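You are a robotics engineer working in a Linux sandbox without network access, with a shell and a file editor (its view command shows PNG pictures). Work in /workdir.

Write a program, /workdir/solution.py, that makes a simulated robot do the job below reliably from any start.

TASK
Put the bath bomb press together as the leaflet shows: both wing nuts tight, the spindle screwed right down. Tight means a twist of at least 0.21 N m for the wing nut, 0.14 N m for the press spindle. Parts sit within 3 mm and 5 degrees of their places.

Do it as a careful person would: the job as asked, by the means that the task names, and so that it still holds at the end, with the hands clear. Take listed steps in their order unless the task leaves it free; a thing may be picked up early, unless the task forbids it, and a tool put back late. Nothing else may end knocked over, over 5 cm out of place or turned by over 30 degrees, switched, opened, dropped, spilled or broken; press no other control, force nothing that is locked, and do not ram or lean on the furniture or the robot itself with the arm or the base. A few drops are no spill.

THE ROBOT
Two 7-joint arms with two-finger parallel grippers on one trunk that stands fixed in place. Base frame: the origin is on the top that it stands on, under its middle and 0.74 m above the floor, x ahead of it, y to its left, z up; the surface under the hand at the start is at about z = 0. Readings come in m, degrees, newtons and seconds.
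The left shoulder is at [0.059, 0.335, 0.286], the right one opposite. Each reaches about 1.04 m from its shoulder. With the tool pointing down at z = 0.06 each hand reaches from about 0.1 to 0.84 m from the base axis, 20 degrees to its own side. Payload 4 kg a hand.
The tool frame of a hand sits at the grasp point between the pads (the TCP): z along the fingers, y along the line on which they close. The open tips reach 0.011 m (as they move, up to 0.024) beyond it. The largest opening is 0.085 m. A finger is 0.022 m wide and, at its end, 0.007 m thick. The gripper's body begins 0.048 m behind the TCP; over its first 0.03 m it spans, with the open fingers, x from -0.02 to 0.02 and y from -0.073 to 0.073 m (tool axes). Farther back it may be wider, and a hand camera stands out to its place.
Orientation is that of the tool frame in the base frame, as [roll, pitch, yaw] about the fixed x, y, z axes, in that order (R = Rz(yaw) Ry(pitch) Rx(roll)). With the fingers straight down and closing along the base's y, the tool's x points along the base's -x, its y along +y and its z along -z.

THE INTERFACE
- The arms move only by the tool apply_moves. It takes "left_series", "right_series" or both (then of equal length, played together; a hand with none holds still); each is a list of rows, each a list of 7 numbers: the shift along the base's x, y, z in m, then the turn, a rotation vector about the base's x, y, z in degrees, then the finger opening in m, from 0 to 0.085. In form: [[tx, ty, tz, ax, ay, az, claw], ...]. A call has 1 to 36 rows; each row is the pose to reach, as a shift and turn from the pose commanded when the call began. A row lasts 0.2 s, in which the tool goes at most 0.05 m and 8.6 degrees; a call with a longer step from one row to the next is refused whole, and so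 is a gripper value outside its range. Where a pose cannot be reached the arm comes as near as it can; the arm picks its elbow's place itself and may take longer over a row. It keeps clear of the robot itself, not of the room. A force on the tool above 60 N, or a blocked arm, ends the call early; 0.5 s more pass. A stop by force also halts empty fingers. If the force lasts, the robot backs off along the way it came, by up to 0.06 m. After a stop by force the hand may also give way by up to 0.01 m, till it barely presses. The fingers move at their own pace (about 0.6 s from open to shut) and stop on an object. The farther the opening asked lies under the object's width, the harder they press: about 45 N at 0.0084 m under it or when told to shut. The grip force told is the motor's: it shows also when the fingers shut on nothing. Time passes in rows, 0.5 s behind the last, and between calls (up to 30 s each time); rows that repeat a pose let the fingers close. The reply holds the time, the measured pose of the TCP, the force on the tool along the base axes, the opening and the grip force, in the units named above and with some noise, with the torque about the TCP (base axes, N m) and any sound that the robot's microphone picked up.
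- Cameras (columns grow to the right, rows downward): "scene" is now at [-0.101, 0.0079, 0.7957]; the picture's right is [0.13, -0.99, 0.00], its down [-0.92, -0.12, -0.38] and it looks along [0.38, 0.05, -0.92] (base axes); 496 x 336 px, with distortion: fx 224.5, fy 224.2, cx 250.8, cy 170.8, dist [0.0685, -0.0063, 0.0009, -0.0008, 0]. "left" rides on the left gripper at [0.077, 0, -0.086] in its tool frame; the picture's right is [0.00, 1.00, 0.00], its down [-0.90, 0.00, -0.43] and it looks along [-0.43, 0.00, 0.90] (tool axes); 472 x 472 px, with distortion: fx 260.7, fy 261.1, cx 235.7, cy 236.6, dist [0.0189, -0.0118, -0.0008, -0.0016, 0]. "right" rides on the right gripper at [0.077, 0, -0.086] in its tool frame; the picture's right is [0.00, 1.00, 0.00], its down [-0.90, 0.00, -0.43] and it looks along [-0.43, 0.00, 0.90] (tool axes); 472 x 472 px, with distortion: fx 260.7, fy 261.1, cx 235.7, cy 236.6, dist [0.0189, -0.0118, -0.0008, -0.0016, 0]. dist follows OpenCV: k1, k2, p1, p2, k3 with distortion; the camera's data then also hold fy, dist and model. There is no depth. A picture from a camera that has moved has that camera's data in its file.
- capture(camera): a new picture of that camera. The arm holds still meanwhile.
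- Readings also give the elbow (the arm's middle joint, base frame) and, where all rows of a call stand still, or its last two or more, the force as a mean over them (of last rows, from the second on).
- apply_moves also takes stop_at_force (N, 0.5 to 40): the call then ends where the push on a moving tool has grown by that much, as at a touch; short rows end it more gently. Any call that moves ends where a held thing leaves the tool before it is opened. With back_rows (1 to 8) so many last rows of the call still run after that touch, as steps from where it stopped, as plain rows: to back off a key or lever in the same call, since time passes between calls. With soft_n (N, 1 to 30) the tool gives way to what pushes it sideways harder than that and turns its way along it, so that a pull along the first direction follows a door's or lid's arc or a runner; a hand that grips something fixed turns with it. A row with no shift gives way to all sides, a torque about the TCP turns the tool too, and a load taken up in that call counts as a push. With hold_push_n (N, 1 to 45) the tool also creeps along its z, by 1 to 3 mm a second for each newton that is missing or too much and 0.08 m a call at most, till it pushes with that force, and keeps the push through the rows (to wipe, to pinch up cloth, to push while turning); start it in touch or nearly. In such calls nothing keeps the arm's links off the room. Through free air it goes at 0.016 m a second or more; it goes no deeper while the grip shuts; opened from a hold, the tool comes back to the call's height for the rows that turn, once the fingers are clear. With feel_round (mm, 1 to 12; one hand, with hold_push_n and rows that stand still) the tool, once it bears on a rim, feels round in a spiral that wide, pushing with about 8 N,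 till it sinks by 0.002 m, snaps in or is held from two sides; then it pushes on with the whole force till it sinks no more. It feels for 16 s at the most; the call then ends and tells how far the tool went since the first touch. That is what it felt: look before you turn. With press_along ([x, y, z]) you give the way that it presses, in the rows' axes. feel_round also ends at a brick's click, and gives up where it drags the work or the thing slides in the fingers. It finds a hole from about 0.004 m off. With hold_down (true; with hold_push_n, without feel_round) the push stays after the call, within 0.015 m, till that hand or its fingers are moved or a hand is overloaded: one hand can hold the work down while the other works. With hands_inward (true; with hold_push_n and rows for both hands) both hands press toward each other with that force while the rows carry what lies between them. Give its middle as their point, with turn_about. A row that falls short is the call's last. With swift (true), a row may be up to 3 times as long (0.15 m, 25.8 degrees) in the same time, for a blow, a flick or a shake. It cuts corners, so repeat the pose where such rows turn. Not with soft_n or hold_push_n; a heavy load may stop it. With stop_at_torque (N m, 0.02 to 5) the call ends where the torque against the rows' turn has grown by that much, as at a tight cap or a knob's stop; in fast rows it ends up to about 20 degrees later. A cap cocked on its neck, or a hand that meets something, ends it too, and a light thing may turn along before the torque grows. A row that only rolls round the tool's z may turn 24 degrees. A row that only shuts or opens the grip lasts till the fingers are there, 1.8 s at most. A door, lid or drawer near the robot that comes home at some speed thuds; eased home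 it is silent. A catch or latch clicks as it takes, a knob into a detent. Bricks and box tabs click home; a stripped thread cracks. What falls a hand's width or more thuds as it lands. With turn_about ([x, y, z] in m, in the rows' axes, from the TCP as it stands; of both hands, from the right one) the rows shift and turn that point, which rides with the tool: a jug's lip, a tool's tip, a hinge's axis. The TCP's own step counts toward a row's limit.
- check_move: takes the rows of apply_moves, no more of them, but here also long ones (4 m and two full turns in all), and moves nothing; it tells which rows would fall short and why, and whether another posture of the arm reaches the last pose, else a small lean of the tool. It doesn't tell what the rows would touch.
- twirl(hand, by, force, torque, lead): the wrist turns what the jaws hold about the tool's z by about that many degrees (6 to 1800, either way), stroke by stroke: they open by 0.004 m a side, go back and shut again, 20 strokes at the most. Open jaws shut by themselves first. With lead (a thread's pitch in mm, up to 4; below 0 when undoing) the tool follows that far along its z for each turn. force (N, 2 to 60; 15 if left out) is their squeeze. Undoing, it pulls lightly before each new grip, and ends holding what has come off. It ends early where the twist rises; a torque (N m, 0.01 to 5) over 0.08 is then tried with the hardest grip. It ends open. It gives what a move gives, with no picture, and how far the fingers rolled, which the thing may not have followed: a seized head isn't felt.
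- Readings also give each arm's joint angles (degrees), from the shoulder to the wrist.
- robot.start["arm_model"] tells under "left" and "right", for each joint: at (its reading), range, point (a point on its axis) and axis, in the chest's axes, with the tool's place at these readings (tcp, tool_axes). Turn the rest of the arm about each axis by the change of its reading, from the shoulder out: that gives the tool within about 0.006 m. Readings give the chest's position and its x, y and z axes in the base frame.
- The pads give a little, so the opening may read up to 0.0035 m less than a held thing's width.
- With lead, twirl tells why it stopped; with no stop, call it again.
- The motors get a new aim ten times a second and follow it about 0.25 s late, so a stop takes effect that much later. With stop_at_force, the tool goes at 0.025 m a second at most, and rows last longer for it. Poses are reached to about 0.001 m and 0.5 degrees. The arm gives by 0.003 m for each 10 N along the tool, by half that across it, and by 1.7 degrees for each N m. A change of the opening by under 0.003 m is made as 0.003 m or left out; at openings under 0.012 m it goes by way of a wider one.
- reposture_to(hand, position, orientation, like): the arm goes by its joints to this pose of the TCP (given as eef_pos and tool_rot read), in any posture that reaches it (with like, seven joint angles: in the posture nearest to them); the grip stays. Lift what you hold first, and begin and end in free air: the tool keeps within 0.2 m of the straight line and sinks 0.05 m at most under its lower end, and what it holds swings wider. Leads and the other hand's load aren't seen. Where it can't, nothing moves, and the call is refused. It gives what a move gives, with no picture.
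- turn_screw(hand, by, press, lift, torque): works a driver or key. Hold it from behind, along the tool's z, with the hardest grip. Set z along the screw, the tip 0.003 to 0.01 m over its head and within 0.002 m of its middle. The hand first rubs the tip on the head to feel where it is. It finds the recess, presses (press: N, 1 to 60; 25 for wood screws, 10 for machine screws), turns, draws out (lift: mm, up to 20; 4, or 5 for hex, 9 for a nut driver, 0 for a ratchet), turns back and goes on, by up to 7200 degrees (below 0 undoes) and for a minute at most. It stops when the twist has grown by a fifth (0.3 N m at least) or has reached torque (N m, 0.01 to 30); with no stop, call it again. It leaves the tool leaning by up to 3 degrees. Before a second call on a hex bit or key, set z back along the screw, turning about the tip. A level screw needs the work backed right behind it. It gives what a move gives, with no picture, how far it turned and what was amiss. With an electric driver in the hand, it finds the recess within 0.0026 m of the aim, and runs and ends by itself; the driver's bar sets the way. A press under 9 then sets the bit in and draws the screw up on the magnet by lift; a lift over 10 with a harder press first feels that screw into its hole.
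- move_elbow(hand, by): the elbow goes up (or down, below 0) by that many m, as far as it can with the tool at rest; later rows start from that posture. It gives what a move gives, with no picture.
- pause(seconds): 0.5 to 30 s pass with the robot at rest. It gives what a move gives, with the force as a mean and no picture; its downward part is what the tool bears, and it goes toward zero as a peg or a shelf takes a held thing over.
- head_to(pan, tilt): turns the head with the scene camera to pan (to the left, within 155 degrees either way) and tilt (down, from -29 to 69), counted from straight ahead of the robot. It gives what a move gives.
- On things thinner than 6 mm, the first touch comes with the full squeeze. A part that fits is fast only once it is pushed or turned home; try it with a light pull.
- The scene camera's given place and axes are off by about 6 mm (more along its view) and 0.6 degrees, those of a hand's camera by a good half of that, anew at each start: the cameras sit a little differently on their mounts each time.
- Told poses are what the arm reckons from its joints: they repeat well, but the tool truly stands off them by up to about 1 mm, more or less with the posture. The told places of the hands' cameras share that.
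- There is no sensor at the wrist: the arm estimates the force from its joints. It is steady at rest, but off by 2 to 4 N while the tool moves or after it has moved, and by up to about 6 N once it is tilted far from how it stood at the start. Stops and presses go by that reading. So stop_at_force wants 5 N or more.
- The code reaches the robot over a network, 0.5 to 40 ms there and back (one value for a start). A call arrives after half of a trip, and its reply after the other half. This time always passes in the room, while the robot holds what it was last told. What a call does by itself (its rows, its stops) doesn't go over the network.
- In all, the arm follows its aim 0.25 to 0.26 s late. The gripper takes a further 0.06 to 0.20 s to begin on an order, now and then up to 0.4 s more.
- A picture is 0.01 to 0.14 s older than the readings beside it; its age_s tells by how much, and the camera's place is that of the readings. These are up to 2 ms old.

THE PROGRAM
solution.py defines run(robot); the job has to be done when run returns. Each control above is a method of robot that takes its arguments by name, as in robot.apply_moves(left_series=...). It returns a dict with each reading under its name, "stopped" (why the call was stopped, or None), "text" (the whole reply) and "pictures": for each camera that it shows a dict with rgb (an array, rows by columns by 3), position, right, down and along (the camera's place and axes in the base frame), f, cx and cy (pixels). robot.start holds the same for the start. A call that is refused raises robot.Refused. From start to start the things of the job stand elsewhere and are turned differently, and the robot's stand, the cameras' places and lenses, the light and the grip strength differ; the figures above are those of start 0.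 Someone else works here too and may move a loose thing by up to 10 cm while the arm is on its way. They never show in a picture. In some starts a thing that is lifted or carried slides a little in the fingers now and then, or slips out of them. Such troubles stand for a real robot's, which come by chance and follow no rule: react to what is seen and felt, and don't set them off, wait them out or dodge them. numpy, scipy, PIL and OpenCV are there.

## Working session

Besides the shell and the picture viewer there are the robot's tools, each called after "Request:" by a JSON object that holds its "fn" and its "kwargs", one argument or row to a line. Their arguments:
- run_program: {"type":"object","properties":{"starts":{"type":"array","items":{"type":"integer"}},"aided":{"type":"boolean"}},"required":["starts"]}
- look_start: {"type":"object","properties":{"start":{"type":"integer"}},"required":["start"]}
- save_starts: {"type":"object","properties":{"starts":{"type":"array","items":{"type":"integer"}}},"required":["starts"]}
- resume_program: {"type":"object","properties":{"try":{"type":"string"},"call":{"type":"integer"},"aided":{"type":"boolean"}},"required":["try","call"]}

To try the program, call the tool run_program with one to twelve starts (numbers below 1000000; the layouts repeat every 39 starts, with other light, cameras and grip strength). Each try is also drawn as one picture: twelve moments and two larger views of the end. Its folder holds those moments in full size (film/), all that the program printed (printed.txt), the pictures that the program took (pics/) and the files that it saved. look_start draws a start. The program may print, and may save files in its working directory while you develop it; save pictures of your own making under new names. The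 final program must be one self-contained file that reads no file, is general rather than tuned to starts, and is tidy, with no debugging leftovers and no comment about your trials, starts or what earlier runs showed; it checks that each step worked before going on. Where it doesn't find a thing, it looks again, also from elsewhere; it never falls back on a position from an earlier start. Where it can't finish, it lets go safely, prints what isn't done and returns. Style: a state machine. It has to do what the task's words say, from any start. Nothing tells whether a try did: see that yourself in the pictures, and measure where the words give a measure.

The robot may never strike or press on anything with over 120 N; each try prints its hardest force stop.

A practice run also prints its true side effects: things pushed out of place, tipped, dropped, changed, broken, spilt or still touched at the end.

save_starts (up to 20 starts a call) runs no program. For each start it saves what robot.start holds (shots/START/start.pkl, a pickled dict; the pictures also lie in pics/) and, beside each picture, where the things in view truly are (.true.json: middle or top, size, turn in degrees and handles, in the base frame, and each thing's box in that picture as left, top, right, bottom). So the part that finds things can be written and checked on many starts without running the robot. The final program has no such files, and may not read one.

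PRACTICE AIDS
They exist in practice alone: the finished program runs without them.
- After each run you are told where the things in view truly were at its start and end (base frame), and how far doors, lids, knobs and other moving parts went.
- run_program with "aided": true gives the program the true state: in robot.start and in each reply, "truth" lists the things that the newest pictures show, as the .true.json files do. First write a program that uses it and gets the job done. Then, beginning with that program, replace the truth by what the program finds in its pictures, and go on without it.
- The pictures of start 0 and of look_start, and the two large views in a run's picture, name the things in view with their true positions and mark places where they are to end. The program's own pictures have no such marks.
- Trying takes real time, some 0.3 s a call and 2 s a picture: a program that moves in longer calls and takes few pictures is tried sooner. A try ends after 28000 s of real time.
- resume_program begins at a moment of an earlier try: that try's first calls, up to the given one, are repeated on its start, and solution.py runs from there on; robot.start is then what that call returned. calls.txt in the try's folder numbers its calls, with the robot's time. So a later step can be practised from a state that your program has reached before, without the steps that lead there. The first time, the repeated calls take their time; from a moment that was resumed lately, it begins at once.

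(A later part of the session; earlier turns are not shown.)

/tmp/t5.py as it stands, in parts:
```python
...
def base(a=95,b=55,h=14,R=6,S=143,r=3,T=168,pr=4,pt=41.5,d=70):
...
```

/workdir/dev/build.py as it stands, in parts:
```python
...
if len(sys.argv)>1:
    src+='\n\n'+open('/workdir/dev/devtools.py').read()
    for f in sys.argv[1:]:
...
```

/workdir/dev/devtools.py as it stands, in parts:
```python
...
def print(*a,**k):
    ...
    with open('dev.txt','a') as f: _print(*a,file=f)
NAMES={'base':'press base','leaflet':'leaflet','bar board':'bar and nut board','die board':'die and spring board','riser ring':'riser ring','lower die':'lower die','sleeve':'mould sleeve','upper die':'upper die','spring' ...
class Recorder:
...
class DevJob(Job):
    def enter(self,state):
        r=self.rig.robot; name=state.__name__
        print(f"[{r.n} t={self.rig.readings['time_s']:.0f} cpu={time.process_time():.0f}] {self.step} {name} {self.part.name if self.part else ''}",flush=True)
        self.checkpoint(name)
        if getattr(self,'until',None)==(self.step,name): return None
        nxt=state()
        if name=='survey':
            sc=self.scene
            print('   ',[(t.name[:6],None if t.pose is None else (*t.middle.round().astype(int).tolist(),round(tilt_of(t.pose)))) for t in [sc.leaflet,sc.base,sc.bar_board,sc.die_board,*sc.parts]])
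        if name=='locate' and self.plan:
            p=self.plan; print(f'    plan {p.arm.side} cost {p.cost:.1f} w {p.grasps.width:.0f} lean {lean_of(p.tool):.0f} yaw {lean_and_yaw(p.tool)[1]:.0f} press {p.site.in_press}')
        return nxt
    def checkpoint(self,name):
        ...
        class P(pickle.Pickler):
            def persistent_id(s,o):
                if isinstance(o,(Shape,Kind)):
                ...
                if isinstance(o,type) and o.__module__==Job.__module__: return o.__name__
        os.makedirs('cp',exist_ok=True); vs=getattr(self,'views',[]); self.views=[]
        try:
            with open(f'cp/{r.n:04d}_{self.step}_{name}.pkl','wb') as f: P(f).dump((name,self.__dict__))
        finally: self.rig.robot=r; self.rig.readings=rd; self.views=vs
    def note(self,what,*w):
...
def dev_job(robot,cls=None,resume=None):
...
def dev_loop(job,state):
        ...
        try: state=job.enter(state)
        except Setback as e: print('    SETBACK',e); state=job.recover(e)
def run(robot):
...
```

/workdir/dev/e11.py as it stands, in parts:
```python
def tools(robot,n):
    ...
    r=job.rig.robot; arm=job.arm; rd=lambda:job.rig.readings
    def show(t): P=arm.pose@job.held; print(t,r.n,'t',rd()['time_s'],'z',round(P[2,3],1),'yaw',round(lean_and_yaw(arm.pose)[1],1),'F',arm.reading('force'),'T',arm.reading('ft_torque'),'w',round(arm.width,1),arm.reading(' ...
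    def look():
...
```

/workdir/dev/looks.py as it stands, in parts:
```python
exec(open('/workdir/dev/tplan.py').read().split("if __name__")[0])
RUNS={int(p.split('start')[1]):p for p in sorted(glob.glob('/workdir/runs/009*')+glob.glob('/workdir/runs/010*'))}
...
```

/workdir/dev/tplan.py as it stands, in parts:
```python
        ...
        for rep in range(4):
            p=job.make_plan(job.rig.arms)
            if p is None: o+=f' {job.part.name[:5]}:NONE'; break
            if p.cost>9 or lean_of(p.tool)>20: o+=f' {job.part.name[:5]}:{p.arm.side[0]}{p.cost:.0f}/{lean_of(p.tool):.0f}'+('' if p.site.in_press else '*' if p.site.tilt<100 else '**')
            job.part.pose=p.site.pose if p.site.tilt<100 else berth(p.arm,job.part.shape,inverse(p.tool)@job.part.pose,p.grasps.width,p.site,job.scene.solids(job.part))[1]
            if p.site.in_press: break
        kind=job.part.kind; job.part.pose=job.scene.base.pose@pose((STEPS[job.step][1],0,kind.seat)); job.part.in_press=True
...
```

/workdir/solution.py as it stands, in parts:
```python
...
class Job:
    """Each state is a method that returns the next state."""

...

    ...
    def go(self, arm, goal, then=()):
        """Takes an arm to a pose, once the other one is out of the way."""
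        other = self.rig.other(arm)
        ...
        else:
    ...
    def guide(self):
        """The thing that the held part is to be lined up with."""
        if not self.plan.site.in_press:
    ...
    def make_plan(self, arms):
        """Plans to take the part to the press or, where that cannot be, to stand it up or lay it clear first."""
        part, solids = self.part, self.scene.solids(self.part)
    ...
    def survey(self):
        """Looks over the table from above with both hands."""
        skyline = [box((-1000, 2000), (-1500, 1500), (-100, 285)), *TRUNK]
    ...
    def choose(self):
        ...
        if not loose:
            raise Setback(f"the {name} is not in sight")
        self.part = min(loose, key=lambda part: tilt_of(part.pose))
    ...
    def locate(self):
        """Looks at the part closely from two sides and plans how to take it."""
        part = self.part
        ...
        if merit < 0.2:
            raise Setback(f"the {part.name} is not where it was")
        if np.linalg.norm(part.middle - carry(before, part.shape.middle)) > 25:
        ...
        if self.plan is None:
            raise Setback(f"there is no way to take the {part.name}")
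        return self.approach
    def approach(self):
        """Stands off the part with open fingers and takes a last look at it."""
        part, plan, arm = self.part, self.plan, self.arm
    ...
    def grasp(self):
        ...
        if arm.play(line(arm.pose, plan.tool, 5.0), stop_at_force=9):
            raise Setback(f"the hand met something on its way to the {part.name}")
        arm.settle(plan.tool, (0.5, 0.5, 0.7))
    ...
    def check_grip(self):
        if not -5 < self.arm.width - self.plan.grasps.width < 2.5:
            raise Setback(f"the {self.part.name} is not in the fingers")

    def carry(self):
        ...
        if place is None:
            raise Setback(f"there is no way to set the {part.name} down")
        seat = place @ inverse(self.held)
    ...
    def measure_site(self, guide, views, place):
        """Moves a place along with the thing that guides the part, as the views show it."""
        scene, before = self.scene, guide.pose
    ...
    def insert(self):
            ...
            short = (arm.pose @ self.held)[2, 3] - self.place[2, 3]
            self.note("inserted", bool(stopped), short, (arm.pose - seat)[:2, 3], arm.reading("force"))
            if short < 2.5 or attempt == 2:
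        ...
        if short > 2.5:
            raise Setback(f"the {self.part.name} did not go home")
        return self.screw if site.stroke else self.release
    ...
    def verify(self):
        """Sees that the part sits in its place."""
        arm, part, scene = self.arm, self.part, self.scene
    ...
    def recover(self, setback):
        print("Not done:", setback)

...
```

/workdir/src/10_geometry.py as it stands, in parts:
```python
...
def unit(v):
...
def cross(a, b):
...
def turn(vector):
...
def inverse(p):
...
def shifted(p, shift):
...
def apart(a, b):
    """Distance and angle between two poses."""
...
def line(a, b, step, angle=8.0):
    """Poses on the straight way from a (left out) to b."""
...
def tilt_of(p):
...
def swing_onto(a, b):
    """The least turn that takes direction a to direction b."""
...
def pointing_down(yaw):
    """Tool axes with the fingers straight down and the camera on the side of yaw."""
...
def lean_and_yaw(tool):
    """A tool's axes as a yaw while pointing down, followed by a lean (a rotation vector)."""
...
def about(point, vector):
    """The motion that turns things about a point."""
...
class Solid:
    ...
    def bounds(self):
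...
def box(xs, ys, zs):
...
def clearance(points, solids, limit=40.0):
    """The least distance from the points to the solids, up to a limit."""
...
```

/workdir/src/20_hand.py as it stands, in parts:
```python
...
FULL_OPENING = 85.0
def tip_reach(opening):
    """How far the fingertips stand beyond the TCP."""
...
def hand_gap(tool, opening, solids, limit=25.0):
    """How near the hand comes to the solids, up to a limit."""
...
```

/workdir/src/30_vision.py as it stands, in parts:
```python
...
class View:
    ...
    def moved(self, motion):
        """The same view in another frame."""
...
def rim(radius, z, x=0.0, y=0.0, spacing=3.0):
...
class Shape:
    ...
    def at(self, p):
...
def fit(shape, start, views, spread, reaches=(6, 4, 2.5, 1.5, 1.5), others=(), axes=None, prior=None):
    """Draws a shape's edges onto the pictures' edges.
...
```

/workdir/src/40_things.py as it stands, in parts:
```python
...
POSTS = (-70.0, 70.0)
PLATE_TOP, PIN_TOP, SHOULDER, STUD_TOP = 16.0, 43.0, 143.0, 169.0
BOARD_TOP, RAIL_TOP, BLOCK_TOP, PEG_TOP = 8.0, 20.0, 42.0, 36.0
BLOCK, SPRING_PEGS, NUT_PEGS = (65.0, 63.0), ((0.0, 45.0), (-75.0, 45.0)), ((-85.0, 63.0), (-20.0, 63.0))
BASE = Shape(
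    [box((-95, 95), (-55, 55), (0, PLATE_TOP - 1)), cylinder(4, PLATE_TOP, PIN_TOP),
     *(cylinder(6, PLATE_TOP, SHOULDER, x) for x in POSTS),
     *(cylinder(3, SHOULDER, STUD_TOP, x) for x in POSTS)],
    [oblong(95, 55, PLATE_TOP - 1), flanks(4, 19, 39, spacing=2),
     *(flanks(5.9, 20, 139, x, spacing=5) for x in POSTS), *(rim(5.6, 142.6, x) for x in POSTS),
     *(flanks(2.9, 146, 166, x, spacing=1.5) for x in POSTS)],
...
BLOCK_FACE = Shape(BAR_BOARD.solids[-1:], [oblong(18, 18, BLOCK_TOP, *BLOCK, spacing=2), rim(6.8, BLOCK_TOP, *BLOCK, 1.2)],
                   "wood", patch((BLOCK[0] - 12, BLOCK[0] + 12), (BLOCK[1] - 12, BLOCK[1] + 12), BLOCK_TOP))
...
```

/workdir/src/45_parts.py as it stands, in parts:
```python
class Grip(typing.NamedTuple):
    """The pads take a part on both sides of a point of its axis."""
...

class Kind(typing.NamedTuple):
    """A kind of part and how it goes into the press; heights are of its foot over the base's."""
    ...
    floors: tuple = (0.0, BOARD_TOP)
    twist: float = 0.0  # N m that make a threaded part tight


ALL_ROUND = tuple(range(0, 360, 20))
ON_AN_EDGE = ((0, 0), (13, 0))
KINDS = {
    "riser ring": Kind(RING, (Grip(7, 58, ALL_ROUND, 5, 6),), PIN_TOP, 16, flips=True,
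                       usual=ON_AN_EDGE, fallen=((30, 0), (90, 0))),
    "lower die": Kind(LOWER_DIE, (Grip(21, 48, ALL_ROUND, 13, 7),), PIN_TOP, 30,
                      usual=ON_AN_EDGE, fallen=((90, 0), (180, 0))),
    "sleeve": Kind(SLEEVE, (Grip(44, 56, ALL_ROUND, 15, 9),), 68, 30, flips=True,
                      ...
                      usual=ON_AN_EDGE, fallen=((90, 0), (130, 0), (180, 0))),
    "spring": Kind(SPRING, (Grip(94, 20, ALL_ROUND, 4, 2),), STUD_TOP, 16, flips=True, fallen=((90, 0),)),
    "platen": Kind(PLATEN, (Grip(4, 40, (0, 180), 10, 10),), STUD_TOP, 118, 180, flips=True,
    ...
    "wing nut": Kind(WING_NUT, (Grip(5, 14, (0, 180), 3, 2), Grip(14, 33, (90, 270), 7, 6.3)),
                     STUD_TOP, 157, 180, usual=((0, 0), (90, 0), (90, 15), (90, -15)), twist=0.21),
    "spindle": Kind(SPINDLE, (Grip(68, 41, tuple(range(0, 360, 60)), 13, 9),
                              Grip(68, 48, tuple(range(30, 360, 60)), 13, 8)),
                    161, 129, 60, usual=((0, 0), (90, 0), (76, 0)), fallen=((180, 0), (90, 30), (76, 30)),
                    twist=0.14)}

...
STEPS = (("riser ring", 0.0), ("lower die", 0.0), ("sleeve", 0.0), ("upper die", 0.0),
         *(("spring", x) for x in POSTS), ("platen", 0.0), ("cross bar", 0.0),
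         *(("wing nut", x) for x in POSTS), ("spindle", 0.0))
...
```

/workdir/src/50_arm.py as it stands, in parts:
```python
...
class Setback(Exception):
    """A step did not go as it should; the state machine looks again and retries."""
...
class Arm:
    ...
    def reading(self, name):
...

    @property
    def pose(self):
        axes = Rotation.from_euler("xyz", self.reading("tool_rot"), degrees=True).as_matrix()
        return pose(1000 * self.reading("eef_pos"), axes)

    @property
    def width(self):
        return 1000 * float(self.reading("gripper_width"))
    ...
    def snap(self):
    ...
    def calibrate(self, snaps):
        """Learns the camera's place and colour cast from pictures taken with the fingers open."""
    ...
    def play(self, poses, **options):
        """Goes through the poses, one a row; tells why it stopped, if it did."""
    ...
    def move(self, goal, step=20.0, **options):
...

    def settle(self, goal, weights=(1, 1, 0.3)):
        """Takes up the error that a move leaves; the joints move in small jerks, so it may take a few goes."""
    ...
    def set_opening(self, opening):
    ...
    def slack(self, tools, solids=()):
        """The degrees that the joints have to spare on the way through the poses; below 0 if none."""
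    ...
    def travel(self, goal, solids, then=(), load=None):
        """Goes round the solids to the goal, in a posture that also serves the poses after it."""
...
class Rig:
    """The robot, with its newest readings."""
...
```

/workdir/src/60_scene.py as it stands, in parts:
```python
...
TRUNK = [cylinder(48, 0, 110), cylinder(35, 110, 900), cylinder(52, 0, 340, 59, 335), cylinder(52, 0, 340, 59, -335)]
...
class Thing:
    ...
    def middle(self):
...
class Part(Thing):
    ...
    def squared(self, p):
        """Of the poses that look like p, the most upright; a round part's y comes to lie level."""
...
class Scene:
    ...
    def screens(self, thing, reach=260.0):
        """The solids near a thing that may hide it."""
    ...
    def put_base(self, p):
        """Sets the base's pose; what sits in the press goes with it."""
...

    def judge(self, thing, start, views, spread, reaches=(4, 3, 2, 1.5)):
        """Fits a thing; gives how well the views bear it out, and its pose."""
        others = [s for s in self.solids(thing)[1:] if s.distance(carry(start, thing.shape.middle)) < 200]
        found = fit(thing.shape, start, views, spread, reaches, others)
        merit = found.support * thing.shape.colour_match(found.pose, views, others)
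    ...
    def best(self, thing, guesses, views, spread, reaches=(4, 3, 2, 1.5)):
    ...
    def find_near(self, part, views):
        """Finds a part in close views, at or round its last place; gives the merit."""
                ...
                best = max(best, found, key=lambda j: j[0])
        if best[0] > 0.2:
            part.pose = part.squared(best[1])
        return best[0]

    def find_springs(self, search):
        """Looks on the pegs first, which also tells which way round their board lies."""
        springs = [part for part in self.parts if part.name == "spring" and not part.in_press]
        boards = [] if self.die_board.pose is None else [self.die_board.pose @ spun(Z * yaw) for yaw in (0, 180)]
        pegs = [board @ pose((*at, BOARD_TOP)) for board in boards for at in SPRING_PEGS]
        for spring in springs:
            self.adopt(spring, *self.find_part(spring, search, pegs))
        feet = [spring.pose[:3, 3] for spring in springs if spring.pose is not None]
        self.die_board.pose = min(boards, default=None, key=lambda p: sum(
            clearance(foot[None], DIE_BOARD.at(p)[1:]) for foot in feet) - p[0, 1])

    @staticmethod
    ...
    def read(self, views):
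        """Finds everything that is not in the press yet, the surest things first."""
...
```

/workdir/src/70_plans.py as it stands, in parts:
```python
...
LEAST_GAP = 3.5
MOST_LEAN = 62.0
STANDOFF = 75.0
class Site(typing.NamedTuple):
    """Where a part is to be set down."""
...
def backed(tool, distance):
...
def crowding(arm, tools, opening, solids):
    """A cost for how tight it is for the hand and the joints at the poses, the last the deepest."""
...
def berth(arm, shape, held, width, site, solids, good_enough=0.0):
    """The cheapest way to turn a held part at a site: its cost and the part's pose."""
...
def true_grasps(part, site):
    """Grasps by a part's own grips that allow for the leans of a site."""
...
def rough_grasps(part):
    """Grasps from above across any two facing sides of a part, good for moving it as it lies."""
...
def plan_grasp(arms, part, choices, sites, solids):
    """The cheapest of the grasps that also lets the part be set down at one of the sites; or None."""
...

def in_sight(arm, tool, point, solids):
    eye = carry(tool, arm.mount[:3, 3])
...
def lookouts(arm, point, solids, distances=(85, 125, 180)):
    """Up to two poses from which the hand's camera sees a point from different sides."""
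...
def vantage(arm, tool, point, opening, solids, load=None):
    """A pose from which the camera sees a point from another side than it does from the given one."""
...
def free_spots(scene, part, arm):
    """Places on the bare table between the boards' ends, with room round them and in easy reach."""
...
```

```bash
cd /workdir; python3 - <<'E'
p='src/40_things.py'; s=open(p).read()
s=s.replace("16.0, 43.0, 143.0, 169.0","16.0, 43.0, 142.0, 169.0").replace("rim(5.6, 142.6, x)","rim(5.6, SHOULDER - 0.2, x)")
open(p,'w').write(s)

p='src/45_parts.py'; s=open(p).read()
a=s.index("    twist: float = 0.0"); b=s.index("ALL_ROUND =")
s=s[:a]+'''    drop: float = 0.0  # how far above its seat it is let go
    thread: Thread = None


'''+s[b:]
s=s.replace('''class Kind(typing.NamedTuple):''','''class Thread(typing.NamedTuple):
    start: float  # the height of the part's foot where the thread takes
    pitch: float
    stroke: float  # the turn from one grip to the next
    opening: float  # that lets the fingers pass round the part
    twist: float  # N m to aim for, well above the least that counts as tight


class Kind(typing.NamedTuple):''')
s=s.replace("(Grip(94, 20, ALL_ROUND, 4, 2),), STUD_TOP, 16, flips=True, fallen=((90, 0),))","(Grip(84, 20, ALL_ROUND, 12, 6),), STUD_TOP, 16, flips=True, fallen=((90, 0),), drop=17)")
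s=s.replace("STUD_TOP, 157, 180, usual=((0, 0), (90, 0), (90, 15), (90, -15)), twist=0.21)","STUD_TOP, 156, 180, usual=((0, 0), (90, 0), (90, 15), (90, -15)),\n                     thread=Thread(162, 1, 180, 44, 0.36))")
s=s.replace("161, 129, 60,","160, 128, 60,").replace("twist=0.14)","thread=Thread(158, 4, 180, 64, 0.3))")
open(p,'w').write(s)

p='src/50_arm.py'; s=open(p).read()
s=s.replace('''    def settle(self''','''    def feel(self, goal, step, force, near=3.0):
        """Goes toward the goal until something stands firmly in the way; tells how far it is short."""
        for _ in range(4):
            start = self.pose
            stopped = self.play(line(start, goal, step), stop_at_force=force)
            if not stopped or apart(self.pose, goal)[0] < near or apart(self.pose, start)[0] < 2:
                break
        return apart(self.pose, goal)[0]

    def settle(self''')
s=s.replace('''    @property
    def solids(self):
        tool, elbow''','''    @property
    def twist(self):
        return float(self.reading("ft_torque")[2])

    @property
    def solids(self):
        tool, elbow''')
open(p,'w').write(s)

p='src/60_scene.py'; s=open(p).read()
s=s.replace('''    def judge(self, thing, start, views, spread, reaches=(4, 3, 2, 1.5)):''','''    def judge(self, thing, start, views, spread, reaches=(4, 3, 2, 1.5), axes=None):''')
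s=s.replace("found = fit(thing.shape, start, views, spread, reaches, others)","found = fit(thing.shape, start, views, spread, reaches, others, axes)")
s=s.replace('''        if best[0] > 0.2:
            part.pose = part.squared(best[1])
        return best[0]
''','''        if best[0] > 0.2:
            part.pose = part.squared(self.levelled(part, *best, views))
        return best[0]

    def levelled(self, part, merit, p, views):
        """A pose that stands or lies exactly level, if the views bear that out about as well as p."""
        tilt = 90 * round(tilt_of(p) / 90)
        if abs(tilt - tilt_of(p)) > 400 / (np.abs(part.shape.skin[:, :2]).max() + 15):
            return p
        hinge = unit(cross(Z, p[:3, 2] + 1e-6 * X))
        start = about(carry(p, part.shape.middle), hinge * (tilt - tilt_of(p))) @ p
        spread = (5, 5, 4, 0.05, 8 if tilt == 90 else 0.05, 10)
        level = self.judge(part, start, views, spread, (3, 2, 1.5), np.stack([hinge, cross(Z, hinge), Z], 1))
        return level[1] if level[0] > 0.85 * merit else p
''')
open(p,'w').write(s)

p='src/70_plans.py'; s=open(p).read()
s=s.replace('''def in_sight(''','''def plan_push(arms, part, solids):
    """An arm and two poses between which its shut fingers shove a part to where it has more room; or None."""
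    skin, options = carry(part.pose, part.shape.skin), []
    upright = [solid for solid in solids if solid.bounds[5] > skin[:, 2].min() + 2.5]
    for yaw, length in itertools.product(range(0, 360, 20), (25, 45)):
        way = turn(Z * yaw) @ X
        gaps = [clearance(skin + way * length * share, upright) for share in (0, 0.3, 0.6, 1)]
        if min(gaps[1:]) >= min(gaps[0], 2) and gaps[-1] > 8:
            options.append((length / 5 - gaps[-1], yaw, length, way))
    for _, yaw, length, way in sorted(options, key=lambda option: option[0]):
        ahead, aside = (skin - part.middle) @ way, (skin - part.middle) @ cross(Z, way)
        for height in np.arange(skin[:, 2].min() + 2, skin[:, 2].max() - 3):
            touched = (np.abs(aside) < 9) & (skin[:, 2] > height + 2)
            if not touched.any():
                break
            tips = part.middle * [1, 1, 0] + Z * height + way * (ahead[touched].min() - 7.5)
            for arm, spin, lean in itertools.product(arms, (90, -90), (0, 15, -15)):
                tool = backed(pose(tips, pointing_down(yaw + spin) @ turn(Y * lean)), tip_reach(0) + abs(lean) / 5)
                start, end = shifted(tool, -way * 5), shifted(tool, way * length)
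                way_in = [shifted(start, 70 * Z), start]
                if (min(hand_gap(p, 0, solids) for p in (start, tool, end)) >= LEAST_GAP + 1
                        and crowding(arm, way_in, 0, solids + part.solids) < math.inf and arm.slack([start, end]) >= 0):
                    return arm, start, end
    return None


def in_sight(''')
open(p,'w').write(s)
E
cat > src/80_job.py <<'E'
# ---------------------------------------------------------------- the job, as a state machine

STEADY = (1.0, 0.3, 1.5, 0.4, 1.0, 0.4)
SLID = (4.0, 0.5, 4.0, 0.6, 6.0, 1.5)
IN_PRESS = (1.5, 1.5, 1.5, 1.0, 1.0, 1.0)
MOST_TRIES = 9


class Job:
    """Each state is a method that returns the next state."""

    def __init__(self, robot):
        self.rig, self.scene = Rig(robot), Scene()
        self.step, self.tries, self.misses = 0, 0, 0
        self.arm = self.part = self.plan = self.held = self.place = None

    def run(self):
        state = self.survey
        while state:
            try:
                state = self.enter(state)
            except Setback as setback:
                state = self.after(setback)

    def enter(self, state):
        return state()

    def note(self, *words):
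        pass

    def after(self, setback):
        self.tries += 1
        if self.tries > MOST_TRIES:
            print("Not done:", setback)
            return None
        return self.withdraw

    def obstacles(self, arm, without=None):
        return self.scene.solids(without) + self.rig.other(arm).solids

    def go(self, arm, goal, then=()):
        """Takes an arm to a pose, once the other one is out of the way."""
        other = self.rig.other(arm)
        if apart(other.pose, other.home)[0] > 20:
            other.travel(other.home, self.obstacles(other))
        self.arm = arm
        if self.held is None:
            arm.travel(goal, self.obstacles(arm), then)
        else:
            arm.travel(goal, self.obstacles(arm, self.part), then, carry(self.held, self.part.shape.skin))

    def look(self, arm, poses):
        views = []
        for p in poses:
            self.go(arm, p)
            views.append(arm.view())
        return views

    def seat(self):
        """Where the part of this step belongs."""
        name, x = STEPS[self.step]
        return self.scene.base.pose @ pose((x, 0, KINDS[name].seat))

    def press_site(self):
        kind = self.part.kind
        rise = kind.thread.start - kind.seat if kind.thread else kind.drop
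        site = Site(self.seat() @ pose(Z * rise), kind.entry - kind.seat - rise, kind.period, True)
        return site._replace(period=0, stroke=kind.thread.stroke, lean=0) if kind.thread else site

    def guide(self):
        """The thing that the held part is to be lined up with."""
        if not self.plan.site.in_press:
            return self.scene.bar_board if self.plan.site.depth else None
        name = {"sleeve": "lower die", "upper die": "sleeve", "spindle": "cross bar"}.get(self.part.name)
        return next((part for part in self.scene.parts if part.name == name), self.scene.base)

    def spots(self, arms):
        return [pose(spot) for arm in arms for spot in free_spots(self.scene, self.part, arm)]

    def make_plan(self):
        """Plans to take the part to the press or, where that cannot be, to stand it up or lay it clear first."""
        part, solids, arms = self.part, self.scene.solids(self.part), self.rig.arms
        spots, choices = self.spots(arms), [[self.press_site()]]
        if part.name != "spindle":
            choices.append([Site(p, tilt=28.5 if part.name == "wing nut" else 0.5) for p in spots])
        elif self.scene.bar_board.pose is not None:
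            choices.append([Site(self.scene.bar_board.pose @ pose((*BLOCK, BLOCK_TOP - 32)), 32)])
        for sites in filter(None, choices):
            plan = plan_grasp(arms, part, true_grasps(part, sites[0]), sites, solids)
            if plan:
                return plan
        grasps = [*true_grasps(part, Site(None, tilt=180)), *(rough_grasps(part) if part.name != "wing nut" else ())]
        return plan_grasp(arms, part, grasps, [Site(p, lean=0, tilt=180) for p in spots], solids)

    @property
    def gripping(self):
        return self.held is not None and -6 < self.arm.width - self.plan.grasps.width < 3

    def check_grip(self):
        if not self.gripping:
            raise Setback(f"the {self.part.name} is not in the fingers")

    def measure_held(self, view):
        """Finds the held part in the hand, also where it has slid or swung."""
        shape, views = self.part.shape, [view.moved(inverse(self.arm.pose))]
        steady = fit(shape, self.held, views, STEADY, (4, 3, 2, 1.5, 1.5))
        down, pads = -self.arm.pose[2, :3] * [1, 0, 1], Z * (tip_reach(self.arm.width) - 8)
        slid = max((fit(shape, shifted(about(pads, Y * swing) @ self.held, down * slide), views, SLID, (6, 4, 2.5, 1.5))
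                    for slide in (0, 4, 8, 13) for swing in (0, 9, -9, 20, -20)), key=lambda found: found.support)
        found = slid if slid.support > 1.15 * steady.support + 0.03 else steady
        self.note("held", found.support, self.held, found.pose, views)
        self.note("alt", steady.support, slid.support)
        self.held = found.pose

    def measure_base(self, views):
        scene = self.scene
        found = fit(BASE, scene.base.pose, views, (3, 3, 1.5, 0.15, 0.15, 1.5), (6, 4, 2.5, 1.5, 1.5), scene.screens(scene.base))
        self.note("base", found.support, scene.base.pose, found.pose, views)
        if found.support < 0.35:
            raise Setback("the base is not where it was")
        scene.put_base(found.pose)

    def measure_site(self, guide, views, place):
        """Moves a place along with the thing that guides the part, as the views show it."""
        scene, before = self.scene, guide.pose
        if guide is scene.bar_board:
            found = fit(BLOCK_FACE, guide.pose, views, (3, 3, 1.5, 0.3, 0.3, 1), (8, 5, 3, 2, 1.5))
            self.note("block", found.support, guide.pose, found.pose, views)
            guide.pose = found.pose
            return guide.pose @ inverse(before) @ place
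        before = scene.base.pose
        self.measure_base(views)
        place = scene.base.pose @ inverse(before) @ place
        if guide is not scene.base:
            found = fit(guide.shape, guide.pose, views, (1, 1, 0.5, 0.3, 0.3, 0.3), (2.5, 1.5, 1.5), scene.screens(guide))
            self.note("guide", found.support, guide.pose, found.pose, views)
            guide.pose = found.pose
            top = carry(guide.pose, Z * guide.shape.skin[:, 2].max())
            place[:2, 3] += (top - carry(place, Z * self.plan.site.depth))[:2]
        return place

    # -- states

    def survey(self):
        """Looks over the table from above with both hands."""
        skyline = [box((-1000, 2000), (-1500, 1500), (-100, 285)), *TRUNK]
        for arm in sorted(self.rig.arms, key=lambda arm: -arm.outward * arm.pose[1, 3]):
            arm.move(shifted(arm.pose, Z * max(0.0, 330 - arm.pose[2, 3])), 40)
            arm.opening = FULL_OPENING
            arm.travel(arm.home, skyline + self.rig.other(arm).solids)
        views = []
        for arm in self.rig.arms:
            snaps = []
            for x, y, yaw in ((330, 410, 50), (360, 250, 0), (330, 90, -50), (300, 50, -140)):
                arm.travel(pose((x, 20 + arm.outward * y, 330), pointing_down(arm.outward * yaw)),
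                           skyline + self.rig.other(arm).solids)
                snaps.append(arm.snap())
            arm.travel(arm.home, skyline + self.rig.other(arm).solids)
            if arm.mount is None:
                arm.calibrate(snaps)
            views += map(arm.view, snaps)
        self.scene.read(views)
        return self.choose

    def choose(self):
        if self.step == len(STEPS):
            return self.finish
        name = STEPS[self.step][0]
        loose = [p for p in self.scene.parts if p.name == name and not p.in_press and p.pose is not None]
        if not loose:
            self.part = None
            raise Setback(f"the {name} is not in sight")
        self.part = min(loose, key=lambda part: tilt_of(part.pose))
        return self.locate

    def locate(self):
        """Looks at the part closely from two sides and plans how to take it."""
        part, before, plan = self.part, self.part.pose, self.make_plan()
        arm = plan.arm if plan else min(self.rig.arms, key=lambda arm: abs(arm.home[1, 3] - part.middle[1]))
        arm.opening = max(arm.opening, 60)
        views = self.look(arm, lookouts(arm, part.middle, self.obstacles(arm, part)))
        merit = self.scene.find_near(part, views)
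        self.note("seen", merit, before, part.pose, views)
        if merit < 0.2:
            self.part = None
            raise Setback(f"the {part.name} is not where it was")
        if np.linalg.norm(part.middle - carry(before, part.shape.middle)) > 25:
            self.tries += 0.5
            return self.locate
        self.plan = self.make_plan()
        return self.approach if self.plan else self.nudge

    def nudge(self):
        """Shoves a part away from what keeps the fingers from it."""
        part = self.part
        push = plan_push(self.rig.arms, part, self.scene.solids(part))
        if push is None:
            raise Setback(f"there is no way to take the {part.name}")
        arm, start, end = push
        arm.opening = 0.0
        self.go(arm, shifted(start, 45 * Z), [start, end])
        arm.set_opening(0)
        if arm.feel(start, 5, 7) > 3:
            raise Setback(f"the hand met something beside the {part.name}")
        arm.feel(end, 3, 10)
        part.pose = shifted(part.pose, (arm.pose - start)[:3, 3] * [0.85, 0.85, 0])
        arm.move(shifted(arm.pose, unit((start - end)[:3, 3]) * 3), 3)
        arm.move(shifted(arm.pose, 45 * Z), 10)
        self.tries += 0.5
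        return self.locate

    def approach(self):
        """Stands off the part with open fingers and takes a last look at it."""
        part, plan, arm = self.part, self.plan, self.plan.arm
        arm.opening = plan.opening
        self.go(arm, backed(plan.tool, STANDOFF), [plan.tool])
        view = arm.view()
        merit, p = self.scene.judge(part, plan.grasps.pose, [view], (2, 2, 0.2, 0.1, 0.1, 0.3), (3, 2, 1.5))
        self.note("seen", merit, plan.grasps.pose, p, [view])
        if merit < 0.12:
            self.tries += 0.5
            return self.locate
        shift = (p - plan.grasps.pose)[:3, 3] * [1, 1, 0]
        part.pose = shifted(plan.grasps.pose, shift)
        self.plan = plan._replace(tool=shifted(plan.tool, shift))
        return self.grasp

    def grasp(self):
        """Takes the part; where the fingertips have to come right down to the floor, they feel for it."""
        part, plan, arm = self.part, self.plan, self.arm
        floors = [solid for solid in self.scene.solids(part) if solid.bounds[5] < part.middle[2]]
        to_the_floor = part.name == "wing nut" and hand_gap(plan.tool, plan.grasps.width, floors) < LEAST_GAP + 1
        arm.move(backed(plan.tool, 40), 12)
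        if arm.feel(backed(plan.tool, 3), 5, 8) > 3:
            raise Setback(f"the hand met something on its way to the {part.name}")
        if to_the_floor:
            short = arm.feel(shifted(plan.tool, -Z * 5), 1.2, 6, 9)
            self.note("floor", short, (arm.pose - plan.tool)[:3, 3])
            if short > 7.5:
                raise Setback(f"the hand met something on its way to the {part.name}")
        else:
            arm.feel(plan.tool, 3, 8)
        self.held = inverse(arm.pose) @ part.pose
        self.held[1, 3] = (inverse(plan.tool) @ part.pose)[1, 3]
        arm.set_opening(plan.grasps.width - 10)
        self.note("gripped", arm.width, arm.reading("grasp_force"), arm.reading("force"))
        self.check_grip()
        self.misses = 0
        arm.move(shifted(arm.pose, Z * (38 if part.name in ("spring", "spindle") else 18)), 6)
        self.check_grip()
        return self.carry

    def carry(self):
        """Brings the part over its site and measures both."""
        arm, part, site = self.arm, self.part, self.plan.site
        solids, part.pose = self.obstacles(arm, part), None
        place = berth(arm, part.shape, self.held, self.plan.grasps.width, site, solids)[1]
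        if place is None:
            raise Setback(f"there is no way to set the {part.name} down")
        seat, guide, views = place @ inverse(self.held), self.guide(), []
        hover, entry = shifted(seat, Z * (site.depth + 14)), shifted(place, Z * site.depth)[:3, 3]
        if guide is not None:
            self.go(arm, vantage(arm, shifted(hover, 20 * Z), entry, arm.width, solids, carry(self.held, part.shape.skin)))
            self.check_grip()
            views.append(arm.view())
            self.measure_held(views[0])
            views[0].blinds += part.shape.at(arm.pose @ self.held)
            seat = place @ inverse(self.held)
            hover = shifted(seat, Z * (site.depth + 14))
        self.go(arm, hover, [seat])
        self.check_grip()
        views.append(arm.view())
        self.measure_held(views[-1])
        views[-1].blinds += part.shape.at(arm.pose @ self.held)
        self.place = place if guide is None else self.measure_site(guide, views, place)
        return self.insert

    def insert(self):
        """Lowers the part into its place, feeling round for the way in where it sticks."""
        arm, site, up = self.arm, self.plan.site, self.plan.site.pose[:3, 2]
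        seat = self.place @ inverse(self.held)
        hover = shifted(seat, up * (site.depth + 3))
        arm.move(hover, 8)
        if site.depth:
            arm.settle(hover)
        for attempt in range(3):
            self.check_grip()
            rows = line(arm.pose, shifted(seat, up * max(site.depth - 6, 0)), 1.5) if attempt == 0 else [arm.pose]
            beyond = 0 if site.in_press and self.part.kind.drop else 2.5
            arm.play(rows + line(rows[-1], shifted(seat, -up * beyond), 4.0), stop_at_force=11 if site.depth else 6)
            short = (arm.pose - seat)[2, 3]
            self.note("inserted", short, (arm.pose - seat)[:2, 3], arm.reading("force"))
            self.check_grip()
            if short < 3.2:
                return self.screw if site.stroke else self.release
            if site.depth and attempt < 2:
                stopped = arm.play([arm.pose] * 2, hold_push_n=9, feel_round=3, press_along=(-up).tolist())
                self.note("felt", str(stopped)[28:70], (arm.pose - seat)[:3, 3])
        raise Setback(f"the {self.part.name} did not go home")

    def screw(self):
        """Turns the part down its thread, stroke by stroke, until the twist says that it is tight."""
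        arm, part, thread = self.arm, self.part, self.part.kind.thread
        axis, width, held = self.place[:3, 2], self.plan.grasps.width, self.held
        left = thread.start - part.kind.seat
        self.place = arm.pose @ held
        part.pose, self.held = self.place, None

        def turned(by, sink, step):
            count = math.ceil(abs(by) / step)
            motions = [pose(-axis * sink * k / count) @ about(part.pose[:3, 3], -axis * by * k / count) for k in range(count + 1)]
            return [motion @ part.pose @ inverse(held) for motion in motions[1:]]

        for stroke in range(math.ceil(left / thread.pitch * 360 / thread.stroke) + 10):
            start, lead = arm.pose, thread.pitch / 360
            slow = left < 2.5 * lead * thread.stroke
            stopped = arm.play(turned(thread.stroke, min(lead * thread.stroke, max(left, 0)), 9 if slow else 23),
                               stop_at_torque=thread.twist + (0 if slow else 0.15))
            done = (lean_and_yaw(start)[1] - lean_and_yaw(arm.pose)[1] + 20) % 360 - 20
            sunk = min(lead * done, max(left + 1, 0))
            part.pose = pose(-axis * sunk) @ about(part.pose[:3, 3], -axis * done) @ part.pose
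            left -= sunk
            twist, force, gap = arm.twist, arm.reading("force"), arm.width
            arm.set_opening(thread.opening)
            twist -= arm.twist
            self.note("stroke", done, left, twist, gap, force)
            if stopped and twist > 0.8 * thread.twist:
                part.in_press = True
                arm.move(backed(arm.pose, 35), 8)
                return self.verify
            if stopped:
                arm.set_opening(width - 10)
                rest = thread.stroke - done
                if rest > 1:
                    arm.play(turned(rest, 0, 9), stop_at_torque=thread.twist + 0.1)
                return None
            arm.play(turned(-thread.stroke, 0, 23))
            part.pose = about(part.pose[:3, 3], axis * thread.stroke) @ part.pose
            arm.set_opening(width - 10)
        raise Setback(f"the {part.name} does not get tight")

    def release(self):
        arm, part, site = self.arm, self.part, self.plan.site
        part.pose, part.in_press = part.squared(self.place), site.in_press
        if site.in_press:
            part.pose = part.pose @ pose(-Z * part.kind.drop)
        elif site.tilt < 45:
            part.pose = pose(part.pose[:3, 3] * [1, 1, 0] + Z * site.pose[2, 3], swing_onto(part.pose[:3, 2], Z) @ part.pose[:3, :3])
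        arm.set_opening(self.plan.grasps.width + 10)
        self.held = None
        arm.move(backed(arm.pose, 35), 8)
        return self.verify if part.in_press else self.locate

    def verify(self):
        """Sees that the part sits in its place."""
        arm, part, scene = self.arm, self.part, self.scene
        above = shifted(arm.pose, 45 * Z)
        views = self.look(arm, (above, vantage(arm, above, part.middle, arm.opening, self.obstacles(arm))))
        self.measure_base(views)
        merit, p = scene.judge(part, part.pose, views, IN_PRESS, (5, 3, 2, 1.5, 1.5))
        self.note("seen", merit, part.pose, p, views)
        part.pose = p
        self.step, self.tries = self.step + 1, 0
        return self.choose

    def withdraw(self):
        """Gets clear after a setback, then has another go or looks for the part again."""
        arm, part = self.arm, self.part
        if self.gripping:
            self.misses += 1
            site = self.plan.site
            if self.misses > 2:
                self.plan = self.plan._replace(site=Site(self.spots([arm])[0], lean=MOST_LEAN, tilt=180))
            return self.carry
        if self.held is not None:
            part.pose = arm.pose @ self.held
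            self.held = None
            arm.set_opening(self.plan.opening)
        if arm is not None:
            arm.move(backed(arm.pose, 30), 8)
        return self.survey

    def finish(self):
        arm = self.arm
        arm.travel(arm.home, self.obstacles(arm))


def run(robot):
    Job(robot).run()
E
python3 - <<'E'
p='/workdir/dev/devtools.py'; s=open(p).read()
s=s.replace("state=job.recover(e)","state=job.after(e)").replace("; vs=getattr(self,'views',[]); self.views=[]","").replace("; self.views=vs","")
s=s.replace("if name=='locate' and self.plan:","if name=='locate' and self.plan and nxt==self.approach:")
open(p,'w').write(s)
p='/workdir/dev/tplan.py'; s=open(p).read()
s=s.replace("job.make_plan(job.rig.arms)","job.make_plan()").replace("if p is None: o+=f' {job.part.name[:5]}:NONE'; break","""if p is None:
                q=plan_push(job.rig.arms,job.part,job.scene.solids(job.part)); o+=f' {job.part.name[:5]}:'+('push' if q else 'NONE')
                if not q: break
                job.part.pose=shifted(job.part.pose,.85*(q[2]-q[1])[:3,3]); continue""")
open(p,'w').write(s)
E
cat > dev/e13.py <<'E'
def run(robot):
    job,state=dev_job(robot); job.enter(state)
    for step in (8,9,10):
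        job.step=step; job.tries=MOST_TRIES-2; state=job.choose
        while state:
            try:
                nxt=job.enter(state)
                if nxt==job.approach and job.plan.site.in_press: job.part.in_press=True; break
                state=nxt
            except Setback as e: print('    SETBACK',e); state=job.after(e)
    job.finish()
E
python3 dev/tplan.py 1 7 17 21 16| sed 's/wing :/W/g; s/spind:/S/g'; python3 dev/build.py dev/e13.py
```

```text
1: sprin:l9/8 cross:l12/15 Wr20/0* Wpush Wr25/0* 3s
7: Wr21/0* Wr29/8** Wl23/8* Sl25/30* 2s
17: lower:l12/8 upper:l11/15 sprin:l9/8 Wpush Wl26/3* Wr19/0* Sr26/30* 4s
21: Wpush Wpush Wpush Wpush Sr25/30* 3s
16: Sr26/45* 2s
```

```bash
cd /workdir && wc -l src/*.py dev/*.py
```

```text
    11 src/00_head.py
   196 src/10_geometry.py
    93 src/20_hand.py
   257 src/30_vision.py
    47 src/32_mount.py
    90 src/34_search.py
    91 src/40_things.py
    77 src/45_parts.py
   228 src/50_arm.py
   161 src/60_scene.py
   248 src/70_plans.py
   389 src/80_job.py
     8 dev/build.py
    93 dev/devtools.py
    12 dev/e1.py
    15 dev/e10.py
    12 dev/e11.py
    10 dev/e12.py
    11 dev/e13.py
    34 dev/e2.py
    24 dev/e3.py
    27 dev/e4.py
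    19 dev/e5.py
    13 dev/e6.py
    14 dev/e7.py
    13 dev/e8.py
    13 dev/e9.py
    97 dev/fingers.py
    99 dev/load.py
    14 dev/looks.py
    15 dev/montage.py
     7 dev/pk.py
    17 dev/show.py
    38 dev/tplan.py
    14 dev/tsurvey.py
    53 dev/xlib.py
  2560 total
```

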